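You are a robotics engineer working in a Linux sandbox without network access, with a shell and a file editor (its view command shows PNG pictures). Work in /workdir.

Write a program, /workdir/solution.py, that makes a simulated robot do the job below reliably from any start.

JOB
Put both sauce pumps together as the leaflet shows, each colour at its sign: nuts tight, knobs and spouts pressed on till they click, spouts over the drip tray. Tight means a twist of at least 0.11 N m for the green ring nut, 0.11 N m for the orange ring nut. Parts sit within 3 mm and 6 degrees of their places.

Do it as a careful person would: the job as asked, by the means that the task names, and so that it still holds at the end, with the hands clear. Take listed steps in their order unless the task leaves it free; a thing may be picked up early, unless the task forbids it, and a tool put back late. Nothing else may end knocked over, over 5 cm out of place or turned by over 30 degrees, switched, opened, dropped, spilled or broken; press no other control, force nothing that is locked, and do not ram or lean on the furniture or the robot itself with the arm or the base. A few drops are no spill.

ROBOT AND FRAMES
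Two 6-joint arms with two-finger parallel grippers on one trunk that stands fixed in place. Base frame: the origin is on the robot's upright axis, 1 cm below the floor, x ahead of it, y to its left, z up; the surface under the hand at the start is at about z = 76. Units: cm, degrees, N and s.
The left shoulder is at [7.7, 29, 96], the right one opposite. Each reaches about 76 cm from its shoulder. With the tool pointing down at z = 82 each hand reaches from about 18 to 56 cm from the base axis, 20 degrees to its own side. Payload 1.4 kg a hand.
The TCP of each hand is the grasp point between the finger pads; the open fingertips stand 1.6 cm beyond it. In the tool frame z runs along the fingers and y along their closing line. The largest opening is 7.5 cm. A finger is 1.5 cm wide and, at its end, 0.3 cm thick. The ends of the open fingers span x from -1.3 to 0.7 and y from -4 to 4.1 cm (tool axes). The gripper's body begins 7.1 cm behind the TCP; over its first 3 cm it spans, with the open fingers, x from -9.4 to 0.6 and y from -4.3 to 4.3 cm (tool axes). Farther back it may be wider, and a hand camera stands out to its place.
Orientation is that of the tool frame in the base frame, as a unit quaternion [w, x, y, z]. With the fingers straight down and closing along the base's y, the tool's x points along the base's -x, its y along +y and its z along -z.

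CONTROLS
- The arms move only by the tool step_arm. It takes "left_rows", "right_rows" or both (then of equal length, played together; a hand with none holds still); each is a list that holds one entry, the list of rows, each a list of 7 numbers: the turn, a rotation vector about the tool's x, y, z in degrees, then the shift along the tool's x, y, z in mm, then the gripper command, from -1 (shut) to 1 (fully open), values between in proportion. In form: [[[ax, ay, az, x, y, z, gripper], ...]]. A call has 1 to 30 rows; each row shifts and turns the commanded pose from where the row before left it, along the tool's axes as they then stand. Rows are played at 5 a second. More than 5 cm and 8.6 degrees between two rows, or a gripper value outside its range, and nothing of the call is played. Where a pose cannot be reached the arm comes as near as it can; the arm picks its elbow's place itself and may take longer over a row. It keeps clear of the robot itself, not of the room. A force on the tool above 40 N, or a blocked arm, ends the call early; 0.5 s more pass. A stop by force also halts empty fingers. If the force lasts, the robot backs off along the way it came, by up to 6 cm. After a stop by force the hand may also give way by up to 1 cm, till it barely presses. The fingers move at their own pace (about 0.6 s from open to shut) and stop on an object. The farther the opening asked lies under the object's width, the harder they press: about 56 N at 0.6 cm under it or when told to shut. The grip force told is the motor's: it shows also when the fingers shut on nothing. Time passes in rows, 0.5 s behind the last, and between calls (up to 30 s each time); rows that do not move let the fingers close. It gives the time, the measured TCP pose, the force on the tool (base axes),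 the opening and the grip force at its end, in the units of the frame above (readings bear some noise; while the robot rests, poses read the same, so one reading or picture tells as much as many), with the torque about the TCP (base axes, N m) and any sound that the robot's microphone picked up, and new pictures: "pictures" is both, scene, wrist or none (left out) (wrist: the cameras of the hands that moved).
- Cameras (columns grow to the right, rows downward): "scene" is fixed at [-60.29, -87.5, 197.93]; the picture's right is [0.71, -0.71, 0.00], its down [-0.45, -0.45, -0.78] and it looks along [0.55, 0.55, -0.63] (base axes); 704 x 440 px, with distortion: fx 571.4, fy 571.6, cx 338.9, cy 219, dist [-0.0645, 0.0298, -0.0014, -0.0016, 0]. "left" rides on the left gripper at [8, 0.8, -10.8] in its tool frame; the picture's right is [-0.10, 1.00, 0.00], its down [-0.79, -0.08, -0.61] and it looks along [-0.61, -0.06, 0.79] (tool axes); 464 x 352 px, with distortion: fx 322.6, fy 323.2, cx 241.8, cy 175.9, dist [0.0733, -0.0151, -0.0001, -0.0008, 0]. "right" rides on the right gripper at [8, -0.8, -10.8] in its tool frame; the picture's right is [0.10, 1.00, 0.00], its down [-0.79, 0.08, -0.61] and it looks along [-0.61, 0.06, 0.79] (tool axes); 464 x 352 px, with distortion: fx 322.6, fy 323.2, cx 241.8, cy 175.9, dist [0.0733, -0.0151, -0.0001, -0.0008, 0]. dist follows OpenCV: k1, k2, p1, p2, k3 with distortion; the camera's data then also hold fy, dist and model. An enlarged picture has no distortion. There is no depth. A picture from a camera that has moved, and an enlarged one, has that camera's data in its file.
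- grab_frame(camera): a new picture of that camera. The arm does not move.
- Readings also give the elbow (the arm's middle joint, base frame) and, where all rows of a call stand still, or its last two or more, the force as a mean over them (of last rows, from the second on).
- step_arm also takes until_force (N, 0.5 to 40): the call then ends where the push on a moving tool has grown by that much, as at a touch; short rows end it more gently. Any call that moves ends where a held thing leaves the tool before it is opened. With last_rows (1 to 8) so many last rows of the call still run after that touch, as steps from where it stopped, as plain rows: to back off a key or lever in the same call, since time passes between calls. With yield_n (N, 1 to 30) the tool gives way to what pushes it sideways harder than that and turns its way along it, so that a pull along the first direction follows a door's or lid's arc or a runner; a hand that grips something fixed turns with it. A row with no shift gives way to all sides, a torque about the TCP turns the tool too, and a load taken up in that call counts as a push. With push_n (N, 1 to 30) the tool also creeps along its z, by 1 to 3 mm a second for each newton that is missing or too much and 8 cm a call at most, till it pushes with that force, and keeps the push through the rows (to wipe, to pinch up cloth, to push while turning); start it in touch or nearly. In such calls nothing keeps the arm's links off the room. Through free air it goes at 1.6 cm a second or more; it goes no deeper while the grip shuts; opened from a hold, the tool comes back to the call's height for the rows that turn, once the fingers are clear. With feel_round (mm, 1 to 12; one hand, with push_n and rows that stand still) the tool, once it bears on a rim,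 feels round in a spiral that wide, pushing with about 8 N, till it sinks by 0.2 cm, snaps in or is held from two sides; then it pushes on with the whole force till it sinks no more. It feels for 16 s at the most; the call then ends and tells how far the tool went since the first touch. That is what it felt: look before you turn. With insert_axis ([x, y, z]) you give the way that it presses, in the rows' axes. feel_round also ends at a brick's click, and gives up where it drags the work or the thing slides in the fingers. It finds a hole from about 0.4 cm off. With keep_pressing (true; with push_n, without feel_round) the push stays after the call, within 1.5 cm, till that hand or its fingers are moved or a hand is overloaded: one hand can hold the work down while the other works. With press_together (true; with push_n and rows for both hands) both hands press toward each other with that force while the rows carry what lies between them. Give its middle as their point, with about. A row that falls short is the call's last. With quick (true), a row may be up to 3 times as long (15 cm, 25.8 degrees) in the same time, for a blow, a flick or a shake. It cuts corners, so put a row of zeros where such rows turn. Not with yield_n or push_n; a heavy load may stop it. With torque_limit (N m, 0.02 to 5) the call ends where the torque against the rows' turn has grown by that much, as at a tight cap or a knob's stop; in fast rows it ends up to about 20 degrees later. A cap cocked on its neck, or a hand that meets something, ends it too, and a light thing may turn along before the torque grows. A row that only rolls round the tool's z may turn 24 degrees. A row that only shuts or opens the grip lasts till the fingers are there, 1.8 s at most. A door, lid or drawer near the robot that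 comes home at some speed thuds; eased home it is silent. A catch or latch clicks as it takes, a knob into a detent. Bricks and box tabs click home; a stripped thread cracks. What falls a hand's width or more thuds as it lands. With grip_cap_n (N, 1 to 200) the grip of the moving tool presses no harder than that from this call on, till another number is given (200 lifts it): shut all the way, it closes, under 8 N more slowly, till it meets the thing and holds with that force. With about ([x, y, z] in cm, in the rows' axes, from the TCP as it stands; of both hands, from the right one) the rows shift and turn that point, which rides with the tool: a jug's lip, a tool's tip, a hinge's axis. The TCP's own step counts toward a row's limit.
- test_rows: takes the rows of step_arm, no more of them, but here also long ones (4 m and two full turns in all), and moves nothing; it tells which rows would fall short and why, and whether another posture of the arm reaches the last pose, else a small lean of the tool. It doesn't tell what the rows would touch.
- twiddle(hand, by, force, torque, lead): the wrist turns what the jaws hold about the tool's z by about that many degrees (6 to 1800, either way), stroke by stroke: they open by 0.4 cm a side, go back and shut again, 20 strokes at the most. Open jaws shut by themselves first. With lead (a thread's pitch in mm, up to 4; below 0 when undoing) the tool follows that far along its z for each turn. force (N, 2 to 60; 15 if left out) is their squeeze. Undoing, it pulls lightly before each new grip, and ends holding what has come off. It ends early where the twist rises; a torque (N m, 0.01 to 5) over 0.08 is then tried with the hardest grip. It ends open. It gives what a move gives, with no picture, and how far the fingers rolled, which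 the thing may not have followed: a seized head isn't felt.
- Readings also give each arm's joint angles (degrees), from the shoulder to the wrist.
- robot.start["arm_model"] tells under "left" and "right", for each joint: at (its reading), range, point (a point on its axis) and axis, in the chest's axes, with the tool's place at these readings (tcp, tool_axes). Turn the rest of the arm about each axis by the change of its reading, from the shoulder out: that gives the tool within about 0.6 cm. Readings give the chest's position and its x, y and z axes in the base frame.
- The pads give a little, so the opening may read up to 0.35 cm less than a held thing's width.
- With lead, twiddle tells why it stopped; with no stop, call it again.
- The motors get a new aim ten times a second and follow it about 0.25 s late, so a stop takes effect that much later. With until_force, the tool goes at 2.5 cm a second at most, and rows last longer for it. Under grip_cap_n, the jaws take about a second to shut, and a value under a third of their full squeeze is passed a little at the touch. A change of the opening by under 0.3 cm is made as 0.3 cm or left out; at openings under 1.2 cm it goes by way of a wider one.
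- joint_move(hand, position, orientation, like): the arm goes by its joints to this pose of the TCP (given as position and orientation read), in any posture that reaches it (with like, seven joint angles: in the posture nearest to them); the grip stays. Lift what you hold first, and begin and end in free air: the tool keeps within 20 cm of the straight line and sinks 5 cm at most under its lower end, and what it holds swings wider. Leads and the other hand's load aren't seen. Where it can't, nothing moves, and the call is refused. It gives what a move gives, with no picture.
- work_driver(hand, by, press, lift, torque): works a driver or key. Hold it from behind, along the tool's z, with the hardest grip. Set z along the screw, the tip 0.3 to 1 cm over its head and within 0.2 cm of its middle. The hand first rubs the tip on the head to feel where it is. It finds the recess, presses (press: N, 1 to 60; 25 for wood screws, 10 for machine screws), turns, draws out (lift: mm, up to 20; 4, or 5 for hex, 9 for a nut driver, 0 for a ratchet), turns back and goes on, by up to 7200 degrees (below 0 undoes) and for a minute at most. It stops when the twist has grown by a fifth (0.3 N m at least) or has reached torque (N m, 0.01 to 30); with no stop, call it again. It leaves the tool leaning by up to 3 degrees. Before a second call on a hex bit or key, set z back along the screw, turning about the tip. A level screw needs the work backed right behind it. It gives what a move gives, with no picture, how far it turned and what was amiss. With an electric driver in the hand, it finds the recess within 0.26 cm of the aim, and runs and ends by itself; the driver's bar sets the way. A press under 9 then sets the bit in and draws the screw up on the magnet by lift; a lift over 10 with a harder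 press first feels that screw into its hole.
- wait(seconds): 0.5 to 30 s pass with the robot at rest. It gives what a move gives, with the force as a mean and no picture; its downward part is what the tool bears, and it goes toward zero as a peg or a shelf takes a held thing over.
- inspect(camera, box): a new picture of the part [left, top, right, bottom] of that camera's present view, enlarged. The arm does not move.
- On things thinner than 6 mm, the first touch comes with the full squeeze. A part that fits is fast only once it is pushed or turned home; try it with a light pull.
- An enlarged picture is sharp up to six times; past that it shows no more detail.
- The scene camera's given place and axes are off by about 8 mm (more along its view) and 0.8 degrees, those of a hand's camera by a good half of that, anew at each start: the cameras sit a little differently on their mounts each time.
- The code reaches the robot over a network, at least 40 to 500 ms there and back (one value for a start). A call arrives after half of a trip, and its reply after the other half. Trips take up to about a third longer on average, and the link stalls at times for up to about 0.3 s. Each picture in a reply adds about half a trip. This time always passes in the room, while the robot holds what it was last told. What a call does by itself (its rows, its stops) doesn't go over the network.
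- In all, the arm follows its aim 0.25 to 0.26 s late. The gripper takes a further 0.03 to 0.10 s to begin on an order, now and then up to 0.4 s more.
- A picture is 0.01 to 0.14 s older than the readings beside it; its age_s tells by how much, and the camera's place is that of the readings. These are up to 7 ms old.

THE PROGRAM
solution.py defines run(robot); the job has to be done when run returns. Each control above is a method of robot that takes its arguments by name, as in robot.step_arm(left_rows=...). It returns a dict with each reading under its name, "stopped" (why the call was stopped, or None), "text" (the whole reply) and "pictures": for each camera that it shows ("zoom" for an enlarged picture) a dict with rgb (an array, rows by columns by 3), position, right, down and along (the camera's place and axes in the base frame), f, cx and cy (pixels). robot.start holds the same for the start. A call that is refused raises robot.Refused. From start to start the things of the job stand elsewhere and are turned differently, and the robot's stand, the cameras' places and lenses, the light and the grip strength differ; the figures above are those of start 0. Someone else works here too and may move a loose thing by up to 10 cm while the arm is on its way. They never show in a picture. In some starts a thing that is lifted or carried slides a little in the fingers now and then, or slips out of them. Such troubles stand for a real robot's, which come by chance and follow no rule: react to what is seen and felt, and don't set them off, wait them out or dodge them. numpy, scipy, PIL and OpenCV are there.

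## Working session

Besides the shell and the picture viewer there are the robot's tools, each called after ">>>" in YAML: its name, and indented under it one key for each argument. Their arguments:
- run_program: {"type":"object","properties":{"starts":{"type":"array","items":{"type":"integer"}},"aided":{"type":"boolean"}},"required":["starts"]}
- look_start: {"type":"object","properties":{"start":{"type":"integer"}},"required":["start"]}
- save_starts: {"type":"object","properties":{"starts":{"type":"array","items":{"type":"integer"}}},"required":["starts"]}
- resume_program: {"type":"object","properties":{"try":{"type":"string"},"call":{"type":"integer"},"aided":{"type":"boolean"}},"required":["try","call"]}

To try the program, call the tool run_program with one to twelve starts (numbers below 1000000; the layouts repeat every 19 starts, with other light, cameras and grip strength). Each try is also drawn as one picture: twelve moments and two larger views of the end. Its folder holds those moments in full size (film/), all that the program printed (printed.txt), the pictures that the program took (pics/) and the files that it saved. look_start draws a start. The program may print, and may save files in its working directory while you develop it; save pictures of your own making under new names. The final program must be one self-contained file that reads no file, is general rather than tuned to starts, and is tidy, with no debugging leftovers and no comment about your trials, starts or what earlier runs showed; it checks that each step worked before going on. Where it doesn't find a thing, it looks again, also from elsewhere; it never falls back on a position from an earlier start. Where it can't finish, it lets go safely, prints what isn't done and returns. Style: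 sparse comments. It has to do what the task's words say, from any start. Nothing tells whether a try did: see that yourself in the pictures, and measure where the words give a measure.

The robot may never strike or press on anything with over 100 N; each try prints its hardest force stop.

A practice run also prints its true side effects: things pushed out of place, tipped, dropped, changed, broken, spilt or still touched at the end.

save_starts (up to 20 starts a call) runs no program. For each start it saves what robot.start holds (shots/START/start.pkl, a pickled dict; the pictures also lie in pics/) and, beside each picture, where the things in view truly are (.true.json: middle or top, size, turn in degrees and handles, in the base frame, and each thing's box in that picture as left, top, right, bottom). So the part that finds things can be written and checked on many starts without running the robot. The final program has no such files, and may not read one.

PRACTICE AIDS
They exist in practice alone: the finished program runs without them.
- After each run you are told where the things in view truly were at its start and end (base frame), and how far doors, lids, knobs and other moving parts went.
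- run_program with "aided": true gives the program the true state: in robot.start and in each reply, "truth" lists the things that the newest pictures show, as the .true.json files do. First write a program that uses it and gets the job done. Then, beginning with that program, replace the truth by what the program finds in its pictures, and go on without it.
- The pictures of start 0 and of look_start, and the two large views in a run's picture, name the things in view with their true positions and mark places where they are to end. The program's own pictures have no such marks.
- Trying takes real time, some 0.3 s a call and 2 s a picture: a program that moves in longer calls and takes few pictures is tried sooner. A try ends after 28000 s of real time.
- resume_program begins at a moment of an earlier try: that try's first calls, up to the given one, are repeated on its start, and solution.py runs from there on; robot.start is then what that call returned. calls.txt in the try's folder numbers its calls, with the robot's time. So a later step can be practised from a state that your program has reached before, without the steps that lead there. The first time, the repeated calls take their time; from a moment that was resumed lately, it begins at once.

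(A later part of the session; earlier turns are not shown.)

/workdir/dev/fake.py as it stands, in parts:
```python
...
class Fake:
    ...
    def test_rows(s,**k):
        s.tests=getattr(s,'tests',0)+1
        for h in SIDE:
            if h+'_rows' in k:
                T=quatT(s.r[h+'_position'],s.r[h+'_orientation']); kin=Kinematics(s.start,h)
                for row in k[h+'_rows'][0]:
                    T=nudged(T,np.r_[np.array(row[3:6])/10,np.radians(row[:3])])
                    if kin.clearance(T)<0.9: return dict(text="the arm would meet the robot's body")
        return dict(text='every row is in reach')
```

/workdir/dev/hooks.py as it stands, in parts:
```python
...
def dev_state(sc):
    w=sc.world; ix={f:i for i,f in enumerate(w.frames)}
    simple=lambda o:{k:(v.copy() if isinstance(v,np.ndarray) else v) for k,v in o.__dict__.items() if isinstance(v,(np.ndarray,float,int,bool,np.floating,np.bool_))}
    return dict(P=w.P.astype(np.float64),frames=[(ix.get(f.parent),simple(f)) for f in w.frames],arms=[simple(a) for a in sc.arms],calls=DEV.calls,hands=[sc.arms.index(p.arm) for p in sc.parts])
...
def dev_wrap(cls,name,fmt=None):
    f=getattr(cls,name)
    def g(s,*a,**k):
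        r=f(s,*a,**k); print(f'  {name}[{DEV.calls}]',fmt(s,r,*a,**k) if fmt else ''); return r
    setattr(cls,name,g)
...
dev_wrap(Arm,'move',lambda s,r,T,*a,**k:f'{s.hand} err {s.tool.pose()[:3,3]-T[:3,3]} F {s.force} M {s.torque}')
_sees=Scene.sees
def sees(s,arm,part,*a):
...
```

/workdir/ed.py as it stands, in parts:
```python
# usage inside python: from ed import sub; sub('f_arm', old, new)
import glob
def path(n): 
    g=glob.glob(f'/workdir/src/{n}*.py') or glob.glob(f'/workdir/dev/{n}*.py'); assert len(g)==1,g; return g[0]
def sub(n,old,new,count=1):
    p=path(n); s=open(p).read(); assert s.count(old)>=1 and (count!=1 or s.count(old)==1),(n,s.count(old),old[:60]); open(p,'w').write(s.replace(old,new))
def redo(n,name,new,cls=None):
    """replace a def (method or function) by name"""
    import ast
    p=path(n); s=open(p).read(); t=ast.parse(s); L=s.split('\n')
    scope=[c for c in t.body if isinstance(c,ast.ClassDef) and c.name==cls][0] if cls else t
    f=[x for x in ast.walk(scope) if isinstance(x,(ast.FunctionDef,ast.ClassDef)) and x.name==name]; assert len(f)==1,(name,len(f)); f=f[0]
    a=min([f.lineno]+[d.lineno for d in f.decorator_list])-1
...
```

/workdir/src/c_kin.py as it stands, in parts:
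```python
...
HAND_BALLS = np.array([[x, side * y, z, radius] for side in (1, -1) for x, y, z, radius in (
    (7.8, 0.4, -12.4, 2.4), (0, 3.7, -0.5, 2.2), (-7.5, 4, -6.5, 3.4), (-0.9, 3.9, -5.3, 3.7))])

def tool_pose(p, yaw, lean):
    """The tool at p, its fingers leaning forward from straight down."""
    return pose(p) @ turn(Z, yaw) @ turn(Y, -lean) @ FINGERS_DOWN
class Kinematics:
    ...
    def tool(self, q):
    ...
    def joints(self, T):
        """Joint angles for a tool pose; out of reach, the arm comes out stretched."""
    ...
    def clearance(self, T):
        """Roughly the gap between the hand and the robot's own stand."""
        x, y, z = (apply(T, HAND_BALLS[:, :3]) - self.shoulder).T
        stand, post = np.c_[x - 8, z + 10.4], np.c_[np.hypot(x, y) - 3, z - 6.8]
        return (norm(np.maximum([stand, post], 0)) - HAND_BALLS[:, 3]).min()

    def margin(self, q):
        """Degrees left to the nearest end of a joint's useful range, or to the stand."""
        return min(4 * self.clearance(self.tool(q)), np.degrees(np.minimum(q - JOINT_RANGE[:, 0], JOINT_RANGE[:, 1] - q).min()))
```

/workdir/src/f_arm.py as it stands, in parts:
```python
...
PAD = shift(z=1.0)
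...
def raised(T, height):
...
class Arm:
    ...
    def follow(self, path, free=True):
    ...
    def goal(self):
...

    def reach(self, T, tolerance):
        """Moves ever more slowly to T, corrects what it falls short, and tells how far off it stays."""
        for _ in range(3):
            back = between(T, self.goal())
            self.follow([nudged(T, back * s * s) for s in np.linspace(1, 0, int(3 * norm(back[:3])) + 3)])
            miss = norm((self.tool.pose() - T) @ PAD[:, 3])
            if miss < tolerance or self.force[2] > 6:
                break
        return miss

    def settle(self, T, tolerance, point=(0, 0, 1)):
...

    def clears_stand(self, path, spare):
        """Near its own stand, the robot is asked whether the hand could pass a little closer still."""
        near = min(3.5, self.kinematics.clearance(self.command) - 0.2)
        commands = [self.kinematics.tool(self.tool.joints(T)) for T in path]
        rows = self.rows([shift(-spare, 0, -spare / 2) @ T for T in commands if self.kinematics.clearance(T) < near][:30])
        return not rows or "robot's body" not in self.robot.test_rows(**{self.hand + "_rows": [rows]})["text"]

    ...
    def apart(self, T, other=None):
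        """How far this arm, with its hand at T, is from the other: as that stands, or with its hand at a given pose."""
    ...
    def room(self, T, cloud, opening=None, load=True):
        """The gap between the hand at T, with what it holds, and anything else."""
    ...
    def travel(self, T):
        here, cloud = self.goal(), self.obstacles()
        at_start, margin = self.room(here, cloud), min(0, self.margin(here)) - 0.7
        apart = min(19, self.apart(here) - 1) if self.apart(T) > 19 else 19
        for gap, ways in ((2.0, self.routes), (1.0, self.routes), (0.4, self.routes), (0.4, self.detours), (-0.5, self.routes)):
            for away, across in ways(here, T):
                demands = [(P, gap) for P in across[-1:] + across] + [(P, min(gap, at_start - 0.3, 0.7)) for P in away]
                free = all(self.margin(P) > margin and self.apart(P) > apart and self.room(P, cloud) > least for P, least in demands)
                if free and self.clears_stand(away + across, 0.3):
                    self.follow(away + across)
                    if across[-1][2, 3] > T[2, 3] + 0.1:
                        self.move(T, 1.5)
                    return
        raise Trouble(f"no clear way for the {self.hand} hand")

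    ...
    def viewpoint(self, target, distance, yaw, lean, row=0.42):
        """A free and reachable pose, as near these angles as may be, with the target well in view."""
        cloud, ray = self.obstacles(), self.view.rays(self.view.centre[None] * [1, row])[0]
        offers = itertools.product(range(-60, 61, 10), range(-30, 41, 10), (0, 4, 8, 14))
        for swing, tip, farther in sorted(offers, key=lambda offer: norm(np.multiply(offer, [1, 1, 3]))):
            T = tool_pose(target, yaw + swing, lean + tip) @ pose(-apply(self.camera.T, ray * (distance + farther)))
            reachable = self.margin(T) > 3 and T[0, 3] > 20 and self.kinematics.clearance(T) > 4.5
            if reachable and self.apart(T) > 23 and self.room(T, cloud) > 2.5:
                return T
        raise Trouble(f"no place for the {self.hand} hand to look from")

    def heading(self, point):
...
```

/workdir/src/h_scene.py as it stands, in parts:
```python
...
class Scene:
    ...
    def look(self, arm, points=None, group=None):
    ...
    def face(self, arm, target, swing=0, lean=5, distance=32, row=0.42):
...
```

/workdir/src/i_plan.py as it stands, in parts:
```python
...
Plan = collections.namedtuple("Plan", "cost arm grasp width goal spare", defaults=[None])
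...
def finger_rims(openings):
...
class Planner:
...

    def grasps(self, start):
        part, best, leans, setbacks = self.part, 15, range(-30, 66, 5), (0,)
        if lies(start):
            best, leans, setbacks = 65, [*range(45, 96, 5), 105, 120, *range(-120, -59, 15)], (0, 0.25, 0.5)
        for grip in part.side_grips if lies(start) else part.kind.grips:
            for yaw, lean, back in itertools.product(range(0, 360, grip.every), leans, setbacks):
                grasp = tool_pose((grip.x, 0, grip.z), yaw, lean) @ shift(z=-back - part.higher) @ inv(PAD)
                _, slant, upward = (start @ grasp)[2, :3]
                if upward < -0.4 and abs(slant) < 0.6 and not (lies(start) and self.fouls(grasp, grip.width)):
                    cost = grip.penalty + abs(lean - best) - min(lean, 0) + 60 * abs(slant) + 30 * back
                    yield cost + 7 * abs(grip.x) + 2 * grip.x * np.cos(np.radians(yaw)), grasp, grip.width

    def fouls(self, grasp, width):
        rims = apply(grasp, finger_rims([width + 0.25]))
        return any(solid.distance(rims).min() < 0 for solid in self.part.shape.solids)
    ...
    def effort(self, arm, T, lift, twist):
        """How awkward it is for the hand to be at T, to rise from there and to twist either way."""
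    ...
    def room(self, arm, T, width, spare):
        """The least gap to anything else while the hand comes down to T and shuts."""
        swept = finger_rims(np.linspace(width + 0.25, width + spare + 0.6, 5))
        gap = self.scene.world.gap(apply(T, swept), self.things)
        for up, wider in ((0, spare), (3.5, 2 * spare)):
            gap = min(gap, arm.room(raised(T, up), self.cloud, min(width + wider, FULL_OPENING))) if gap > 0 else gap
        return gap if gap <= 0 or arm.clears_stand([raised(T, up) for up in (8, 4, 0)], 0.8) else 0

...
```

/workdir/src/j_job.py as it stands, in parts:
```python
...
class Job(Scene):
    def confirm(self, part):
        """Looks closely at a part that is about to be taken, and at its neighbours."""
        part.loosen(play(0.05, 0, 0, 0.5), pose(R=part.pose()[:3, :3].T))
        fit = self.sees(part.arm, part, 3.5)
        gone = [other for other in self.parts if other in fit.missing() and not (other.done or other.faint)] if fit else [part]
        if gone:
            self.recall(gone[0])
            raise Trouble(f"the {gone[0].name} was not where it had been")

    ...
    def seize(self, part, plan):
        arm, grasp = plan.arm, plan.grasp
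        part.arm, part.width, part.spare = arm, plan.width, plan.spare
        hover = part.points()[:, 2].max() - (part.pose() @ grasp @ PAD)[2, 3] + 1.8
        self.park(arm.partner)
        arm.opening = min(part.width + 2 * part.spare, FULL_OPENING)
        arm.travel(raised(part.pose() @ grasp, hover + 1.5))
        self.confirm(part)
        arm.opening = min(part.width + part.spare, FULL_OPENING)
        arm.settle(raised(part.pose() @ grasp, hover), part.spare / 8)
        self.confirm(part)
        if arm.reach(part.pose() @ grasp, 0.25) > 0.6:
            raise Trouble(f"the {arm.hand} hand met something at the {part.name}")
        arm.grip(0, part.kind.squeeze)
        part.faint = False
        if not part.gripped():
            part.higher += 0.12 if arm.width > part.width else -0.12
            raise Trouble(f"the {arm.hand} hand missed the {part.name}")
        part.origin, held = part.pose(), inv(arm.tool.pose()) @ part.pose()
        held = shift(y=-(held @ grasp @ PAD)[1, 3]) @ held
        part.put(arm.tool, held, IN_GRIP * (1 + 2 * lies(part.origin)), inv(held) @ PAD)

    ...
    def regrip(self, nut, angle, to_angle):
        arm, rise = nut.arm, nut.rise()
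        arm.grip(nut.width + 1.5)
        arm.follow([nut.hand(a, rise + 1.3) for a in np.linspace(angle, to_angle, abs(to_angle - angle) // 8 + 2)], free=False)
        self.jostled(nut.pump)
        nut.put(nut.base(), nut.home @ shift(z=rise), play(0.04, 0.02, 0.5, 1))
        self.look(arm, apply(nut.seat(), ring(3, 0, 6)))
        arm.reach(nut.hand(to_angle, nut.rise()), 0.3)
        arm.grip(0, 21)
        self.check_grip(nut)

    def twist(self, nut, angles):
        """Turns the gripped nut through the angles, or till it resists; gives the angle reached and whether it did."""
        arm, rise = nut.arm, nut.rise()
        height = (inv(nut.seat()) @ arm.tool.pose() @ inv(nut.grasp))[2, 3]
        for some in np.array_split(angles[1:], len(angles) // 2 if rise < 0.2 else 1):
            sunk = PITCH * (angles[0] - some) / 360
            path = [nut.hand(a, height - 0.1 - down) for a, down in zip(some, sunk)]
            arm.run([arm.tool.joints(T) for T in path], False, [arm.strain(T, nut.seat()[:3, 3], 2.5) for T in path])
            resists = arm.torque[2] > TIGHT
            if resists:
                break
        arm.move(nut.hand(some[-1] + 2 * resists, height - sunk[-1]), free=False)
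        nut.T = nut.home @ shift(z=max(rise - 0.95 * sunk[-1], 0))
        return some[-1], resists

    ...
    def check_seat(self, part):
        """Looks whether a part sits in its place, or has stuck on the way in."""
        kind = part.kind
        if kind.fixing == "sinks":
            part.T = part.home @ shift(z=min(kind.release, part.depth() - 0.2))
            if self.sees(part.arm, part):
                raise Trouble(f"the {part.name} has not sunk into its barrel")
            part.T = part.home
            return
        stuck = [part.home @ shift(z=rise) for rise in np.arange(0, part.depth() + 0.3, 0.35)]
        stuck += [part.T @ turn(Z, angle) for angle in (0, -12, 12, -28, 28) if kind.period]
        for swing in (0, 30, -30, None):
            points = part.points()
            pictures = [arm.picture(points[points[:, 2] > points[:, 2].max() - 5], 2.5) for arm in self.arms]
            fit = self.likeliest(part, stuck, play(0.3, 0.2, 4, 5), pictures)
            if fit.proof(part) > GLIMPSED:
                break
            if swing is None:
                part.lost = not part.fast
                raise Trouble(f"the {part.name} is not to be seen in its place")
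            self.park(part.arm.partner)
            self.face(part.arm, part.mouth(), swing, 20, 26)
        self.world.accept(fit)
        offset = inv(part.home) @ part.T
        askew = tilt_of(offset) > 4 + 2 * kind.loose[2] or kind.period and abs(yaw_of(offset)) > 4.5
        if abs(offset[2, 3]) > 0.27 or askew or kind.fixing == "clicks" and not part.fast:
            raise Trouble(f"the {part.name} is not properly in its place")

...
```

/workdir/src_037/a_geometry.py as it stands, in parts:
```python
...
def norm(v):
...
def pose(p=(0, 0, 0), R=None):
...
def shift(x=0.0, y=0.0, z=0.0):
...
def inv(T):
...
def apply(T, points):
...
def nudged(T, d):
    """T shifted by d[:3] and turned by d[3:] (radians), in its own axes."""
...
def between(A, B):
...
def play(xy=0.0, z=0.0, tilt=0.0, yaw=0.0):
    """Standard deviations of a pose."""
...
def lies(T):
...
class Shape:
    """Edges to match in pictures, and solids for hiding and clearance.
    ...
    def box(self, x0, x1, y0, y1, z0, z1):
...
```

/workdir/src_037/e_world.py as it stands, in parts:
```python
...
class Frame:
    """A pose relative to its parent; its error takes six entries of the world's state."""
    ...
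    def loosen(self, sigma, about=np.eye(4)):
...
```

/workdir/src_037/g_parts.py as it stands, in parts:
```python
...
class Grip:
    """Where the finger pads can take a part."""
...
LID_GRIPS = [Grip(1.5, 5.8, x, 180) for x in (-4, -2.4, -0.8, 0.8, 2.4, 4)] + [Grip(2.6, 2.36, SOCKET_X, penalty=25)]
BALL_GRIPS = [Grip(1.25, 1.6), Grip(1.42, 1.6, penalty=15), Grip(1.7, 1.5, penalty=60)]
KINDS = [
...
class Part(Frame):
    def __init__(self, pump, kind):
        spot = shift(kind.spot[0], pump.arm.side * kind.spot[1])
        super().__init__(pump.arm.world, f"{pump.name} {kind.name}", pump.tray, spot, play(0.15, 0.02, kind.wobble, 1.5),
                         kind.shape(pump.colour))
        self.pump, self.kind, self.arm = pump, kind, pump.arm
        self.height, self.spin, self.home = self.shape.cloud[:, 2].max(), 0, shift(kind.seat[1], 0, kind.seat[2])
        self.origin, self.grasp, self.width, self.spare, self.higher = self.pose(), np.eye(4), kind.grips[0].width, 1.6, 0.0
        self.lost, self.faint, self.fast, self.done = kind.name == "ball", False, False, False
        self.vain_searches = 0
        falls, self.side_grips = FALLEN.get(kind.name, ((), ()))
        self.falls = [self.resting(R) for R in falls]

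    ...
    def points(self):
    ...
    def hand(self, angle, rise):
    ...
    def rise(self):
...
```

```bash
cd /workdir && sed -n '/^class Solid/,$p' src/a_geometry.py; sed -n '120,305p' src/e_world.py; sed -n '/def stand_shape/,/return s/p' src/b_shapes.py
```

```text
class Solid:
    """A convex body, kept as the planes of its faces."""

    def __init__(self, points, material=ANY):
        self.points, self.material = np.array(points, float), material
        hull = ConvexHull(self.points)
        low, high = self.points.min(0), self.points.max(0)
        bounds = np.r_[np.c_[np.eye(3), -high], np.c_[-np.eye(3), low]]
        self.planes = np.unique(np.r_[hull.equations, bounds].round(5), axis=0)
        self.faces = self.points[hull.simplices]
        self.centre, self.radius = (low + high) / 2, norm(high - low) / 2

    def distance(self, points):
        return (points @ self.planes[:, :3].T + self.planes[:, 3]).max(-1)

    def depth(self, eye, rays, grow):
        """How far each ray goes before it meets the body."""
        depth = np.full(len(rays), np.inf)
        way = self.centre - eye
        near = way @ way - (rays @ way) ** 2 < (self.radius + grow) ** 2
        if near.any():
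            rate = rays[near] @ self.planes[:, :3].T + 1e-12
            t = (grow[near, None] - self.planes[:, :3] @ eye - self.planes[:, 3]) / rate
            enter, leave = np.where(rate < 0, t, 0).max(1), np.where(rate > 0, t, np.inf).min(1)
            depth[near] = np.where((enter > 3) & (enter < leave), enter, np.inf)
        return depth

    def surface(self, step):
        for a, b, c in self.faces:
            n = int(max(norm(b - a), norm(c - a)) / step) + 1
            i, j = np.nonzero(np.add.outer(range(n + 1), range(n + 1)) <= n)
            yield a + np.outer(i / n, b - a) + np.outer(j / n, c - a)


class Shape:
    """Edges to match in pictures, and solids for hiding and clearance.

    What is added takes on the present material, slack (how ill defined an edge
    is, in cm) and shade (1 where it is brighter inside the edge, -1 darker)."""

    def __init__(self, material=ANY, spacing=0.15):
        self.material, self.spacing, self.slack, self.shade = material, spacing, 0.02, 0
        self.samples, self.solids, self.curves = np.zeros((0, 12)), [], 0
        self.fringe, self.floors, self.wiry = 0.0, [], False

    def cloud(self):
        points = np.vstack([patch for solid in self.solids for patch in solid.surface(0.7)])
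        return points[np.unique(points // 0.5, axis=0, return_index=True)[1]]

    def add(self, points, along, radius=0.0, slope=0.0, side=0.0):
        rows = np.zeros((len(points), 12))
        rows[:, :3], rows[:, 3:6], rows[:, 6], rows[:, 7] = points, unit(along), radius, slope
        rows[:, 8:] = side, self.curves, self.slack, self.shade
        self.samples = np.r_[self.samples, rows]
        self.curves += 1

    def spread(self, a, b, trim):
        a, b = np.array(a, float), np.array(b, float)
        end = unit(b - a) * trim
        return np.linspace(a + end, b - end, max(2, int(norm(b - a) / self.spacing)))

    def line(self, a, b, trim=0.15):
        self.add(self.spread(a, b, trim), np.subtract(b, a))

    def frame(self, x0, x1, y0, y1, z, trim=0.15):
        c = corners(x0, x1, y0, y1, z)
        for i in range(4):
            self.line(c[i - 1], c[i], trim)

    def posts(self, x0, x1, y0, y1, z0, z1, trim=0.12):
        for a, b in zip(corners(x0, x1, y0, y1, z0), corners(x0, x1, y0, y1, z1)):
            self.line(a, b, trim)

    def circle(self, r, z, x=0.0, y=0.0):
        n = max(24, int(2 * np.pi * r / 0.15))
        self.add(ring(r, z, n, x, y), np.cross(Z, ring(1, 0, n)))

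    def hole(self, r, z, x=0.0):
        self.shade = -1
        self.circle(r, z, x)
        self.shade = 0

    def limbs(self, centres, along, radius, slope=0.0):
        for side in (1, -1):
            self.add(centres, along, radius, slope, side)

    def body(self, *points):
        self.solids.append(Solid(np.vstack(points), self.material))

    def box(self, x0, x1, y0, y1, z0, z1):
        self.body(corners(x0, x1, y0, y1, z0), corners(x0, x1, y0, y1, z1))

    def floor(self, x0, x1, y0, y1, z0, z1):
        self.box(x0, x1, y0, y1, z0, z1)
        self.floors.append(((x0, y0), (x1, y1), z1))

    def walls(self, x0, x1, y0, y1, z0, z1, thick, short=0.0):
        self.box(x0, x0 + thick, y0 + short, y1 - short, z0, z1)
        self.box(x1 - thick, x1, y0 + short, y1 - short, z0, z1)
        self.box(x0 + short, x1 - short, y0, y0 + thick, z0, z1)
        self.box(x0 + short, x1 - short, y1 - thick, y1, z0, z1)

    def cone(self, r0, z0, r1, z1, x=0.0, y=0.0, outline=True):
        self.body(ring(r0, z0, 16, x, y), ring(r1, z1, 16, x, y))
        if outline:
            centres = self.spread((x, y, z0), (x, y, z1), 0.1)
            self.limbs(centres, Z, np.interp(centres[:, 2], [z0, z1], [r0, r1]), (r0 - r1) / (z1 - z0))

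    def cylinder(self, r, z0, z1, x=0.0, y=0.0, outline=True):
        self.cone(r, z0, r, z1, x, y, outline)

    def edges(self, eye):
        """Points, tangents and a mask of the edges that exist as seen from eye."""
        s = self.samples
        points, along, radius, slope, side = s[:, :3], s[:, 3:6], s[:, 6:7], s[:, 7:8], s[:, 8:9]
        height = ((eye - points) * along).sum(1, keepdims=True)
        out = eye - points - height * along
        cos = (radius - slope * height) / np.maximum(norm(out), 1e-6)[:, None]
        real = np.abs(cos[:, 0]) < 0.98
        cos = np.clip(cos, -1, 1)
        normal = cos * unit(out) + side * np.sqrt(1 - cos ** 2) * np.cross(along, unit(out))
        return points + radius * normal, unit(along - slope * normal), real


class Sphere(Shape):
    def __init__(self, radius):
        super().__init__()
        self.radius = radius
        self.circle(radius, 0)
        for self.material, levels in ((ANY, (-80, -40, 0, 40)), (SHINY, (40, 60, 80))):
            self.body(*[ring(radius * np.cos(a), radius * (1 + np.sin(a)), 8) for a in np.radians(levels)])

    def edges(self, eye):
        view = eye - self.radius * Z
        sin = self.radius / norm(view)
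        u = unit(np.cross(view, [0.3, 0.9, -0.3]))
        axes = np.array([u, np.cross(unit(view), u), unit(view)])
        points = self.radius * (Z + sin * unit(view)) + np.sqrt(1 - sin ** 2) * self.samples[:, :3] @ axes
        return points, self.samples[:, 3:6] @ axes, np.ones(len(points), bool)
        self.normal = unit(along[:, :2] - flat * along[:, 2:])[:, ::-1] * [1, -1]
        push = np.c_[self.normal, -(self.normal * flat).sum(1)] * scale[:, None] @ M[:3, :3]
        self.J = np.c_[push, np.cross(points, push)]
        curve, slack, self.shade = thing.shape.samples[chosen, 9:].T
        self.floor = np.hypot(0.6, slack * scale)
        self.curves = np.unique(curve)[:, None] == curve
        self.axis = unit(picture.project(apply(M, Z)) - picture.project(M[:3, 3]))

    def match(self, materials, P, looseness):
        picture, shade, scale = self.picture, self.shade, self.picture.f / self.range
        self.coiled = self.thing.shape.wiry and scale.mean() > 20
        if self.coiled:
            picture = picture.coils(scale.mean() * self.axis)
        elif self.thing.shape.wiry:
            shade = 0 * shade
        spread = np.sqrt(np.abs((self.J @ (self.H @ P @ self.H.T) * self.J).sum(1)))
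        self.spread = np.minimum(spread, np.minimum(20, 0.8 * scale))
        sigma = np.hypot(self.floor, looseness * self.spread)
        materials[1, shade < 0] = ANY
        self.offsets, self.quality = picture.crossings(self.pixel, self.normal, sigma, materials, shade)

    def weigh(self, change, looseness):
        """What the matched edges tell of the thing's pose before the camera, as information."""
        sigma = np.hypot(self.floor, looseness * self.spread)
        miss = self.offsets - (self.J @ (self.H @ change))[:, None]
        likely = self.quality * np.exp(-(miss / sigma[:, None]) ** 2 / 3)
        total = likely.sum(1) + 1e-9
        trust = self.trust = total / (total + 0.1)
        self.support = trust.sum() / (len(trust) + 4)
        weight = trust / sigma ** 2 * np.clip(5 * self.support - 0.8, 1e-6, 1)
        rows = np.c_[self.J, (likely * miss).sum(1) / total]
        # the points of one curve share most of their error
        shared = self.curves @ (weight[:, None] * rows)
        firmness = self.curves @ weight + 2 * self.curves.sum(1) / (self.curves @ sigma ** 2)
        A = rows.T @ (weight[:, None] * rows) - shared.T @ (shared / firmness[:, None])
        A = np.linalg.solve(np.eye(6) + A[:6, :6] * play(0.008, 0.008, 0.08, 0.08) ** 2, A[:6])
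        return self.H.T @ A[:, :6] @ self.H, self.H.T @ A[:, 6]

    def proof(self):
        """The share of the edges that were found, along the direction in which it is least."""
        if self.coiled:
            return 1.15 * self.support
        a = np.arange(8) * np.pi / 8
        facing = (self.normal @ [np.cos(a), np.sin(a)]) ** 4
        share = ((self.trust @ facing + 8 * self.support) / (facing.sum(0) + 8)).min()
        if isinstance(self.thing.shape, Sphere):
            sectors = np.unique(np.degrees(np.arctan2(*self.normal.T)) // 30)
            share *= 0.9 * len(sectors) / 12 * self.picture.glitters(self.pixel)
        return share


class World:
    """A Kalman filter over the poses of all things and the errors of both arms and cameras."""

    def __init__(self):
        self.frames, self.P = [], np.zeros((0, 0))
        self.table = Frame(self, "table", None, shift(z=75.5), play(z=1.5))

    def reserve(self):
        self.P = np.pad(self.P, (0, 6))
        return slice(len(self.P) - 6, len(self.P))

    def fade(self, at, keep, sigma, about=np.eye(4)):
        self.P[at] *= keep
        self.P[:, at] *= keep
        self.P[at, at] += adjoint(about) * sigma ** 2 @ adjoint(about).T

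    def things(self):
        return [frame for frame in self.frames if frame.shape and frame.known()]

    def locate(self, change=None):
        known = {}
        for frame in self.frames:
            frame.locate(np.zeros(len(self.P)) if change is None else change, known)
        return known

    def cast(self, known, things, eye, rays, owners=-1):
        """Depth, material and index of the first of things that each ray meets."""
        depth, material, index = np.full(len(rays), np.inf), np.full(len(rays), ANY), np.full(len(rays), -1)
        for i, thing in enumerate(things):
            T = known[thing][0]
            local = apply(inv(T), eye), rays @ T[:3, :3], np.full(len(rays), thing.shape.fringe) * (owners != i)
            for solid in thing.shape.solids:
                reach = solid.depth(*local)
                nearer = reach < depth
                depth[nearer], material[nearer], index[nearer] = reach[nearer], solid.material, i
        return depth, material, index

    def outlines(self, picture, known, things):
        """Each thing's unhidden edges, with the materials to either side of them."""
        C = known[picture.camera][0]
        drafts = [Outline(thing, picture, known) for thing in things]
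        owner = np.concatenate([np.full(len(o.pixel), i) for i, o in enumerate(drafts)])
        far = np.concatenate([o.range for o in drafts])
        pixels = np.vstack([o.pixel + k * o.normal for k in (0, -2.5, 2.5) for o in drafts])
        hits = self.cast(known, things, C[:3, 3], picture.rays(pixels) @ C[:3, :3].T, np.tile(owner, 3))
        depth, material, index = (a.reshape(3, -1) for a in hits)
        shown = (depth[0] > far - 0.15) & ((index == owner) | (depth > far - 1)).all(0)
        for i, draft in enumerate(drafts):
            keep = shown[owner == i]
            if keep.sum() > 5:
                yield Outline(draft.thing, picture, known, draft.chosen[keep]), material[1:, shown & (owner == i)]

    def fit(self, pictures, skip=(), change=None, width=1.0):
        """Moves the state until the edges lie on those of the pictures, matching ever more narrowly."""
        change = np.zeros(len(self.P)) if change is None else change
        for step in range(12):
            looseness = width * 0.68 ** step
            if step % 4 == 0:
                matched_at, known, outlines = change, self.locate(change), []
                for picture in pictures:
                    for outline, materials in self.outlines(picture, known, self.things()):
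                        if outline.thing not in [*skip, *picture.skip]:
                            outline.match(materials, self.P, looseness)
                            outlines.append(outline)
            A, b = np.zeros_like(self.P), np.zeros(len(self.P))
            for outline in outlines:
                more = outline.weigh(change - matched_at, looseness)
                A, b = A + more[0], b + more[1]
            P = np.linalg.solve(np.eye(len(A)) + self.P @ A, self.P)
            change = P @ (b + A @ change)
        return Fit(change, (P + P.T) / 2, outlines)

    def accept(self, fit):
        self.P = fit.P
        for frame in self.frames:
            frame.correct(fit.change)

    def belief(self, fit, thing):
        """The proof of a find, the less if much of it would be hidden or its colour does not show."""
        if not fit.proof(thing):
            return 0.0
        known, picture, solids = self.locate(fit.change), fit.outlines[0].picture, thing.shape.solids
        C = known[picture.camera][0]
        rays = unit(apply(known[thing][0], np.vstack([0.7 * solid.points + 0.3 * solid.centre for solid in solids])) - C[:3, 3])
        depth, material, _ = self.cast(known, [thing], C[:3, 3], rays)
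        pixels = picture.project(rays @ C[:3, :3])
        shown = (self.cast(known, self.things(), C[:3, 3], rays)[0] >= depth) & picture.holds(pixels)
        coloured = np.isin(material, (GREEN, ORANGE))
        right = norm(pixels_at(picture.chroma, pixels[None])[0] - CHROMA[material])[coloured & shown] < 0.4
        return fit.proof(thing) * min(1, 1.5 * shown.mean(), (2 * right.sum() + 0.6) / (len(right) + 1) if coloured.any() else 1)

    def floor(self, xy):
        """The points on which a thing would stand at these places."""
        points = np.c_[xy, np.full(len(xy), self.table.T[2, 3])]
        for thing in self.things():
            for low, high, height in thing.shape.floors:
                local = apply(inv(thing.pose()), points)[:, :2]
                points[:, 2] = np.maximum(points[:, 2], ((local > low) & (local < high)).all(1) * (thing.pose()[2, 3] + height))
        return points

    def gap(self, points, things):
        """How near the points come to any of the things; below zero, how deep into one."""
        centre, least = points.mean(0), 3.0
        reach = norm(points - centre).max() + least
        for thing in things:
            to_thing = inv(thing.pose())
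            local, middle = apply(to_thing, points), apply(to_thing, centre)
            for solid in thing.shape.solids:
                if norm(middle - solid.centre) < solid.radius + reach:
                    least = min(least, solid.distance(local).min())
        return least

    def sightings(self, picture, thing, places, turns, step, count):
        """The poses, of those given, at which a thing and its load best explain the picture."""
        known, things = self.locate(), self.things()
        group = [other for other in things if other.rests_on(thing)]
        C, T = known[picture.camera][0], known[thing][0]
        ray = C[:3, :3] @ picture.rays(picture.size[None] * [0.5, 0.3])[0]
        distance = (np.median(places[:, 2]) - C[2, 3]) / min(ray[2], -0.3)
        middle = C[:3, 3] + distance * ray

        width, height = picture.size // 4
        coarse = picture.rays(4.0 * np.mgrid[:width, :height].T.reshape(-1, 2) + 1.5) @ C[:3, :3].T
        depth, behind, _ = self.cast(known, [other for other in things if other not in group], C[:3, 3], coarse)
        hits = C[:3, 3] + coarse * np.minimum(depth, 999)[:, None]
        covered = np.isfinite(depth) & (hits[:, 2] > self.floor(hits[:, :2])[:, 2] + 0.4)
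        maps = picture.evidence(max(1.0, 0.6 * step * picture.f / distance))
        for layer, image in enumerate(maps):
            image[cv2.resize(np.uint8(covered | (behind == layer)).reshape(height, width), tuple(picture.size)) > 0] = 0.1
        maps[:, [0, -1]] = maps[:, :, [0, -1]] = 0.1

        scores, random, offsets = [], np.random.default_rng(0), np.float32(C[:3, :3].T @ (places - middle).T)
        for R in turns:
            trial = {**known, **{f: (pose(middle) @ R @ inv(T) @ known[f][0], known[f][1]) for f in group}}
            points, layers, number = [], [], max(25, 100 // len(group))
def stand_shape():
    s = Shape()
    s.body(corners(16.8, 20, -24, 24, 13.3), corners(16.8, 20, -24, 24, 15.5), corners(26, 27, -24, 24, 42))
    s.box(29, 30, -24, 24, 0, 13.3)
    return s
```

```bash
cd /workdir && awk '/^== orange piston/{p=1} /^== green nut/{p=0} p' runs/042_start42/printed.txt | grep -v "   look" | cut -c1-170 | head -64
```

```text
== orange piston @call 357 t=816 real=876
  to_seat[357] orange piston right cost 43 lean 55 pad [0.  0.  6.6] goal [56.39 11.82 83.11] yaw 3.4 tilt 0.3
  travel[358] left to [ 28.    42.02 102.  ] err [-0.08 -0.28  0.04] q [27. -5.  9. 73. -6. 23.]
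  travel[359] right to [48.88 -6.94 87.17] err [ 0.17 -0.14  0.01] q [ 25.  23.  29. -16.   6.  -3.]
  sees[360] orange piston True 0.76 [49.57 -6.47 74.79] yaw 4.5 tilt 0.2
  settle[362] err [-0.05 -0.   -0.08] F [ 0.8 -0.1 -0.1]
  sees[363] orange piston True 0.72 [49.62 -6.47 74.79] yaw 4.5 tilt 0.2
  grip[365] right (0, 30.0) width 0.89 F [-0.2  0.1  0.7] grip 35.0
  move[366] right err [-0.15  0.02 -0.24] F [ 1.2 -0.4 -2.6] M [ 0.06 -0.02 -0.05]
  travel[367] right to [ 55.71  11.41 100.02] err [-0.11 -0.12 -0.1 ] q [ 40.  54. -54.  36.  -7.   7.]
  travel[368] left to [47.43 32.26 99.3 ] err [0.18 0.17 0.1 ] q [  7.  28. -24.  75. -24.  65.]
  likeliest[371] orange piston score 0.65 proof 0.68 station 0.66
  sight[371] orange piston 0.65 off [-0.39 -0.08  9.66] yaw -1.0 tilt 0.9 pad [ 0.01 -0.02  6.44] lean 55.0
  settle[374] err [-0.   -0.04 -0.14] F [ 0.6 -1.6  0.4]
  likeliest[376] orange piston score 0.72 proof 0.75 station 0.70
  sight[376] orange piston 0.72 off [ 0.02 -0.19  3.41] yaw 0.4 tilt 0.8 pad [ 0.   -0.01  6.68] lean 55.0
  settle[379] err [-0.08 -0.05 -0.05] F [ 0.2 -0.5  0. ]
  likeliest[381] orange piston score 0.69 proof 0.75 station 0.70
  sight[381] orange piston 0.69 off [-0.07 -0.01  3.75] yaw 0.0 tilt 0.1 pad [-0.   -0.01  6.68] lean 55.0
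  move[382] right err [0.08 0.23 0.71] F [-2.6 -0.3  3.4] M [-0.11  0.1  -0.02]
  bear[383] (1.8, 0, 0) d [-0.09  0.08 -0.07] F [0.8 0.  0.3] M [ 0.01 -0.04  0.02]
  work_in[383] True rise 2.50 goal 2.85 miss 0.12
  move[384] right err [-0.04  0.23  0.27] F [-0.4  0.1  0.4] M [-0.03  0.03  0.02]
  work_in[384] True rise 0.21 goal 0.35 miss 0.24
  grip[385] right (2.2,) width 2.18 F [-0.4  0.   0.8] grip 0.1
  move[386] right err [0.15 0.25 0.91] F [2.9 2.2 0. ] M [-0.01 -0.03 -0.02]
  likeliest[388] orange piston score 0.58 proof 0.57 station 0.68
Trouble: the orange piston is not properly in its place.
  move[389] left err [0.19 0.09 0.16] F [0.2 0.2 1.4] M [-0.01  0.01  0.02]
  move[390] right err [-0.14  0.08 -0.11] F [-0.2  0.3 -0.5] M [-0.02 -0.04  0.04]
  to_seat[390] orange piston right cost 42 lean 55 pad [0.  0.  6.6] goal [56.45 11.87 83.07] yaw 4.1 tilt 0.1
  travel[391] left to [ 28.    42.01 102.  ] err [-0.15  0.2   0.06] q [27. -5. 10. 73. -5. 24.]
  move[393] right err [-0.06 -0.14  0.11] F [ 1.7  1.3 -0.7] M [-0.03  0.02 -0.04]
  travel[393] right to [55.76 11.38 95.52] err [-0.06 -0.14  0.11] q [ 40.  50. -38.  22.  -6.   6.]
  sees[394] orange piston True 0.54 [56.43 11.92 83.15] yaw 4.1 tilt 0.3
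  settle[395] err [ 0.    0.06 -0.12] F [-0.2 -0.9  0.3]
  sees[396] orange piston True 0.73 [56.47 11.93 83.17] yaw 4.2 tilt 0.2
  grip[398] right (0, 30.0) width 0.89 F [0.4 1.1 0.7] grip 37.0
  move[399] right err [-0.15 -0.27 -0.45] F [-3.1 -2.1 -2.3] M [ 0.05 -0.05  0.01]
  travel[400] right to [ 55.87  11.49 100.24] err [-0.15  0.15 -0.15] q [ 40.  52. -50.  32.  -6.   6.]
  travel[401] left to [47.54 32.32 99.25] err [ 0.16 -0.2   0.18] q [  6.  28. -25.  75. -24.  65.]
  likeliest[404] orange piston score 0.65 proof 0.66 station 0.62
  sight[404] orange piston 0.65 off [0.05 0.88 9.69] yaw -0.3 tilt 1.1 pad [0.15 0.09 6.92] lean 56.3
  settle[406] err [ 0.04 -0.02  0.06] F [-0.1  0.4  0.8]
  likeliest[408] orange piston score 0.70 proof 0.74 station 0.69
  sight[408] orange piston 0.70 off [ 0.18 -0.22  3.87] yaw 0.4 tilt 0.7 pad [0.14 0.07 6.94] lean 55.8
  settle[410] err [0.04 0.01 0.14] F [-3.2 -2.1 -1. ]
  likeliest[412] orange piston score 0.71 proof 0.78 station 0.69
  sight[412] orange piston 0.71 off [ 0.04 -0.01  4.  ] yaw 0.1 tilt 0.1 pad [0.14 0.08 6.94] lean 55.7
  move[413] right err [ 0.04 -0.01  0.23] F [1.5 1.3 1.3] M [-0.09  0.04 -0.02]
  work_in[413] True rise 2.68 goal 2.85 miss 0.05
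  move[414] right err [ 0.06 -0.02  0.14] F [-2.6 -1.6  0.1] M [-0.03  0.03  0.01]
  work_in[414] True rise 0.09 goal 0.35 miss 0.06
  grip[415] right (2.2,) width 2.18 F [-1.3 -1.5  0.5] grip 0.1
  move[416] right err [0.19 0.1  0.57] F [ 1.1  2.1 -1.2] M [ 0.   -0.05 -0.02]
  likeliest[418] orange piston score 0.58 proof 0.51 station 0.69
  check_seat[418] orange piston [0.01 0.01 0.17] yaw -0.0 tilt 0.3
```

```bash
cd /workdir && awk '/^== orange nut/{p=1} /^== green coll/{p=0} p' runs/042_start42/printed.txt | grep -E "to_seat|stroke|0, 21|Trouble|twist|Mz" | cut -c1-120 | paste - - | cut -c1-200
```

```text
  to_seat[520] orange nut right cost 36 lean 50 pad [0.   0.   1.25] goal [56.25 11.39 86.03] yaw 19.0 tilt 0.4	  stroke[542] [ 40 -24]
  grip[547] right (0, 21) width 3.93 F [ 0.  -0.2  1.6] grip 17.6	  twist[549] -24 False rise 0.88 
  grip[555] right (0, 21) width 3.96 F [ 0.2 -0.2  0. ] grip 17.6	  twist[557] -24 False rise 0.82 
  grip[562] right (0, 21) width 3.96 F [1.6 1.2 0.8] grip 16.6	  twist[564] -24 False rise 0.76 
  grip[571] right (0, 21) width 3.96 F [ 0.4  1.8 -0.3] grip 16.5	  twist[573] -24 False rise 0.70 
  grip[580] right (0, 21) width 3.8 F [-0.5  0.   3.1] grip 17.3	  twist[582] -24 False rise 0.65 
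  grip[589] right (0, 21) width 3.86 F [ 0.7  0.1 -0.6] grip 16.9	  twist[591] -24 False rise 0.60 
  grip[598] right (0, 21) width 3.86 F [-0.7 -0.2 -0.8] grip 17.3	  twist[600] -24 False rise 0.54 
  grip[607] right (0, 21) width 5.18 F [3.3 2.8 0.2] grip 17.4	Trouble: the orange nut is not in the right hand.
  stroke[610] [ 40 -24]	  grip[618] right (0, 21) width 3.86 F [1.6 0.3 0.9] grip 17.3
  twist[620] -24 False rise 0.48 	  grip[626] right (0, 21) width 3.86 F [ 1.6  1.4 -0.1] grip 17.2
  twist[628] -24 False rise 0.43 	  grip[633] right (0, 21) width 3.93 F [-0.8  0.6  0.2] grip 17.5
  twist[635] -24 False rise 0.38 	  grip[640] right (0, 21) width 3.96 F [1.  1.3 0.5] grip 17.2
  twist[642] -24 False rise 0.33 	  grip[647] right (0, 21) width 3.96 F [1.7 1.6 0.7] grip 16.9
  twist[649] -24 False rise 0.28 	  grip[656] right (0, 21) width 3.96 F [-1.7 -0.4  0.2] grip 17.4
  twist[658] -24 False rise 0.23 	  grip[665] right (0, 21) width 3.89 F [1.2 0.1 3.3] grip 17.8
  twist[667] -24 False rise 0.18 	  grip[674] right (0, 21) width 3.89 F [1.7 2.7 1.1] grip 17.1
  twist[679] -24 False rise 0.12 	  grip[686] right (0, 21) width 3.86 F [0.7 0.6 2.1] grip 17.6
  twist[691] -24 False rise 0.06 	   Mz -0.04 0.3
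  grip[698] right (0, 21) width 5.21 F [ 0.   0.9 -0.1] grip 17.0	Trouble: the orange nut is not in the right hand.
   Mz -0.02 0.25	  stroke[701] [ 40 -24]
  grip[709] right (0, 21) width 3.83 F [-0.9 -0.8  0.7] grip 17.6	   Mz -0.03 0.19
  twist[714] -24 False rise 0.02 	  grip[721] right (0, 21) width 5.21 F [2.5 1.3 2. ] grip 17.0
Trouble: the orange nut is not in the right hand.	  stroke[724] [ 40 -24]
  grip[732] right (0, 21) width 3.83 F [1.6 1.  0.3] grip 17.9	   Mz -0.02 0.56
  twist[734] 24 True rise 0.00 	  grip[739] right (0, 21) width 3.93 F [1.3 1.5 0. ] grip 17.1
   Mz -0.03 0.35	  twist[741] 24 True rise 0.00 
```

```bash
cd /workdir && cat > e.py <<'E'
from ed import *
sub('c_','''    (7.8, 0.4, -12.4, 2.4), (0, 3.7, -0.5, 2.2), (-7.5, 4, -6.5, 3.4), (-0.9, 3.9, -5.3, 3.7))])''',
'''    (8.2, 0, -12.7, 2), (-1, 3.45, -1.1, 2.05), (-7.8, 3.4, -7.3, 3.3), (-0.85, 4.5, -5.6, 2.45), (-1, 0, -18, 4.4))])''')
sub('c_','''        """Roughly the gap between the hand and the robot's own stand."""
        x, y, z = (apply(T, HAND_BALLS[:, :3]) - self.shoulder).T
        stand, post = np.c_[x - 8, z + 10.4], np.c_[np.hypot(x, y) - 3, z - 6.8]
        return (norm(np.maximum([stand, post], 0)) - HAND_BALLS[:, 3]).min()
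''','''        """Roughly the gap between the hand and the robot's trunk or shoulder."""
        balls = apply(T, HAND_BALLS[:, :3])
        x, y, z = (balls - self.shoulder).T
        trunk, shoulder = np.abs(balls) - TRUNK, np.c_[np.hypot(x, y) - 5.25, 0 * y, z - 5.5]
        return (norm(np.maximum([trunk, shoulder], 0)) - HAND_BALLS[:, 3]).min()
''')
sub('c_','''useful range, or to the stand."""
        return min(4 * self.clearance(self.tool(q)), np''','''useful range, or to the trunk."""
        return min(6 * self.clearance(self.tool(q)) - 1, np''')
sub('b_','''def stand_shape():''','''def trunk_shape():
    s, (x, y, z) = Shape(), TRUNK
    s.fringe = 0.4
    s.box(x - 7, x, -y, y, z - 6, z)
    return s


def stand_shape():''')
sub('e_','''play(z=1.5))
''','''play(z=1.5))
        self.trunk = Frame(self, "trunk", None, shift(), play(), trunk_shape())
''')
redo('f_','clears_stand','''    def clears_trunk(self, path, spare):
        """Near the trunk or far across it, the robot is asked whether the hand could pass a little closer still."""
        def doubtful(T):
            return self.kinematics.clearance(T) < near or self.side * self.heading(T[:3, 3]) < across

        near = min(2.5, self.kinematics.clearance(self.command) - 0.2)
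        across = min(-55, self.side * self.heading(self.command[:3, 3]) - 2)
        commands = filter(doubtful, (self.kinematics.tool(self.tool.joints(T)) for T in path))
        rows = self.rows([shift(-spare, 0, -spare / 2) @ T for T in commands][-30:])
        return not rows or "robot's body" not in self.robot.test_rows(**{self.hand + "_rows": [rows]})["text"]

    def overlooks(self, T, point):
        """Whether the hand's camera, from T, sees a point past the edge of the trunk."""
        return self.world.gap(np.linspace((T @ self.camera.T)[:3, 3], point, 30), [self.world.trunk]) > 0.7
''','Arm')
sub('f_','self.clears_stand(away + across, 0.3)','self.clears_trunk(away + across, 0.2)')
sub('f_','''self.kinematics.clearance(T) > 4.5
            if reachable and self.apart(T) > 23 and''','''self.kinematics.clearance(T) > 3
            if reachable and self.overlooks(T, target) and self.apart(T) > 23 and''')
redo('f_','reach','''    def reach(self, T, tolerance):
        """Eases down to T, anew from a little higher while it misses, and tells how far off it stays."""
        back = between(T, self.goal())
        for attempt in range(4):
            self.follow([nudged(T, back * s * s) for s in np.linspace(1, 0, int(3 * norm(back[:3])) + 4)])
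            back, miss = between(T, raised(T, 1.2)), norm((self.tool.pose() - T) @ PAD[:, 3])
            if miss < tolerance * (1 + 0.25 * attempt) or self.force[2] > 6:
                break
        return miss
''','Arm')
sub('g_','BALL_GRIPS = [Grip(1.25, 1.6), Grip(1.42, 1.6, penalty=15), Grip(1.7, 1.5, penalty=60)]','BALL_GRIPS = [Grip(1.22, 1.6), Grip(1.38, 1.6, penalty=15), Grip(1.52, 1.6, penalty=30)]')
sub('g_','''        self.vain_searches = 0
''','''        self.vain_searches, self.vain_grasps, self.turned = 0, [], 0
''')
redo('i_','grasps','''    def grasps(self, start):
        part, best, leans, offsets = self.part, 15, range(-30, 66, 5), [(0, 0)]
        if lies(start):
            best, leans, offsets = 65, [*range(45, 96, 5), 105, 120, *range(-120, -59, 15)], [(0, 0), (0, -0.25), (0, -0.5)]
        elif isinstance(part.shape, Sphere):
            offsets = [(0, 0), (0.3, 0), (-0.3, 0)]
        for grip in part.side_grips if lies(start) else part.kind.grips:
            for yaw, lean, (x, z) in itertools.product(range(0, 360, grip.every), leans, offsets):
                grasp = tool_pose((grip.x, 0, grip.z), yaw, lean) @ shift(x, 0, z - part.higher) @ inv(PAD)
                _, slant, upward = (start @ grasp)[2, :3]
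                if upward < -0.4 and abs(slant) < 0.6 and not (lies(start) and self.fouls(grasp, grip.width)):
                    cost = grip.penalty + abs(lean - best) - min(lean, 0) + 60 * abs(slant) + 30 * np.hypot(x, z)
                    yield cost + 7 * abs(grip.x) + 2 * grip.x * np.cos(np.radians(yaw)), grasp, grip.width
''','Planner')
sub('i_','arm.clears_stand([raised(T, up) for up in (8, 4, 0)], 0.8)','arm.clears_trunk([raised(T, up) for up in (8, 4, 0)], 0.5)')
redo('i_','carry','''    def risk(self, arm, T):
        """The cost of a grasp that the camera cannot watch or that is like one which has failed."""
        alike = sum(norm(between(T, earlier) * [1, 1, 1, 4, 4, 4]) < 1.6 for earlier in self.part.vain_grasps)
        return 30 * alike + 25 * (not arm.overlooks(raised(T, 3), (T @ PAD)[:3, 3]))

    def carry(self, start, goals, lift, twist=0):
        plans = []
        for (cost, grasp, width), arm in itertools.product(self.grasps(start), self.scene.arms):
            cost += self.effort(arm, start @ grasp, 8, self.part.kind.wiggle * (not lies(start)))
            if cost < np.inf:
                cost += self.risk(arm, start @ grasp) + 45 * (arm is not self.part.pump.arm)
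                plans += [Plan(cost + self.effort(arm, goal @ grasp, lift, twist), arm, grasp, width, goal) for goal in goals]
        offers = [(plan._replace(cost=plan.cost + cramped, spare=spare), gap) for plan in plans if plan.cost < np.inf
                  for gap, spare, cramped in ((0.2, 1.6, 0), (0.15, 1.0, 40), (0, 1.0, 100))]
        for plan, gap in sorted(offers, key=lambda offer: offer[0].cost):
            if all(self.room(plan.arm, T @ plan.grasp, plan.width, plan.spare) > gap for T in (start, plan.goal)):
                return plan
        return None
''','Planner')
sub('j_','''        part.loosen(play(0.05, 0, 0, 0.5), pose(R=part.pose()[:3, :3].T))
''','''        if not part.arm.overlooks(part.arm.goal(), part.points().mean(0)):
            self.look(part.arm)
            return
        part.loosen(play(0.05, 0, 0, 0.5), pose(R=part.pose()[:3, :3].T))
''')
sub('j_','''        arm.travel(raised(part.pose() @ grasp, hover + 1.5))
''','''        part.vain_grasps.append(part.pose() @ grasp)
        if not arm.overlooks(raised(part.pose() @ grasp, hover + 1.5), part.points().mean(0)):
            self.face(arm, part.points().mean(0), 0, 0, 20)
            self.confirm(part)
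        arm.travel(raised(part.pose() @ grasp, hover + 1.5))
''')
sub('j_','arm.reach(part.pose() @ grasp, 0.25) > 0.6','arm.reach(part.pose() @ grasp, 0.13 if isinstance(part.shape, Sphere) else 0.25) > 0.6')
sub('j_','''        part.origin, held = part.pose(), inv''','''        part.vain_grasps.pop()
        part.origin, held = part.pose(), inv''')
sub('j_','abs(offset[2, 3]) > 0.27','abs(offset[2, 3]) > 0.2 + 2.5 * kind.loose[1]')
sub('j_','''        arm.reach(nut.hand(to_angle, nut.rise()), 0.3)
        arm.grip(0, 21)
''','''        lowest = apply(nut.grasp, finger_rims([0]))[:, 2].min()
        arm.reach(nut.hand(to_angle, nut.rise() + 0.6 - lowest), 0.3)
        arm.grip(0, 21 if nut.turned < 1500 else 26)
''')
sub('j_','''        nut.T = nut.home @ shift(z=max(rise - 0.95 * sunk[-1], 0))
''','''        nut.T, nut.turned = nut.home @ shift(z=max(rise - 0.95 * sunk[-1], 0)), nut.turned + angles[0] - some[-1]
''')
sub('hooks','''_sees=Scene.sees''','''dev_wrap(Arm,'reach',lambda s,r,T,*a:f'{s.hand} err {((s.tool.pose()-T)@PAD[:,3])[:3]} F {s.force}')
_sees=Scene.sees''')
sub('hooks','np.floating,np.bool_','np.floating,np.integer,np.bool_')
sub('fake','kin.clearance(T)<0.9','kin.clearance(T)<0.1')
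E
python3 e.py; sed -n 1,12p src/b_shapes.py; sed -n '/def barrel_shape/,/def spring_shape/p;/def nut_shape/,/return s/p' src/b_shapes.py
```

```text
POCKET_X, POCKET_Y, HOLE_X, SOCKET_X = 3.4, 4.8, 2.2, -4.0


def station_shape():
    s = Shape(spacing=0.3)
    s.floor(-10.1, 10.1, -9.2, 9.2, 0, 0.85)
    s.floor(-9.4, -3.8, -8.6, 8.6, 0.85, 1.47)
    s.shade, bars = 1, 1.06 * np.arange(-7, 8)
    for way, end in ((1, -4.25), (-1, -8.85)):
        s.add([[end, y, 1.47] for y in bars], way * Y)
def barrel_shape(colour):
    s = Shape()
    s.cylinder(1.5, 0.22, 7.9)
    s.circle(1.5, 0.22)
    s.material = colour
    s.box(-2, 2, -2, 2, 7.9, 8.32)
    s.frame(-2, 2, -2, 2, 7.9)
    s.frame(-2, 2, -2, 2, 8.32)
    s.cylinder(1.49, 8.32, 9.68)
    s.circle(1.49, 8.32)
    s.circle(1.49, 9.68)
    s.hole(1.18, 9.68)
    return s


def ball_shape(colour):
    return Sphere(0.8)


def spring_shape(colour):
def nut_shape(colour):
    s = Shape(colour)
    s.hole(0.54, 1.7)
    s.slack = 0.04
    s.cylinder(1.95, 0, 1.7)
    for z in (0.08, 1.2, 1.66):
        s.circle(1.95, z)
    return s
```

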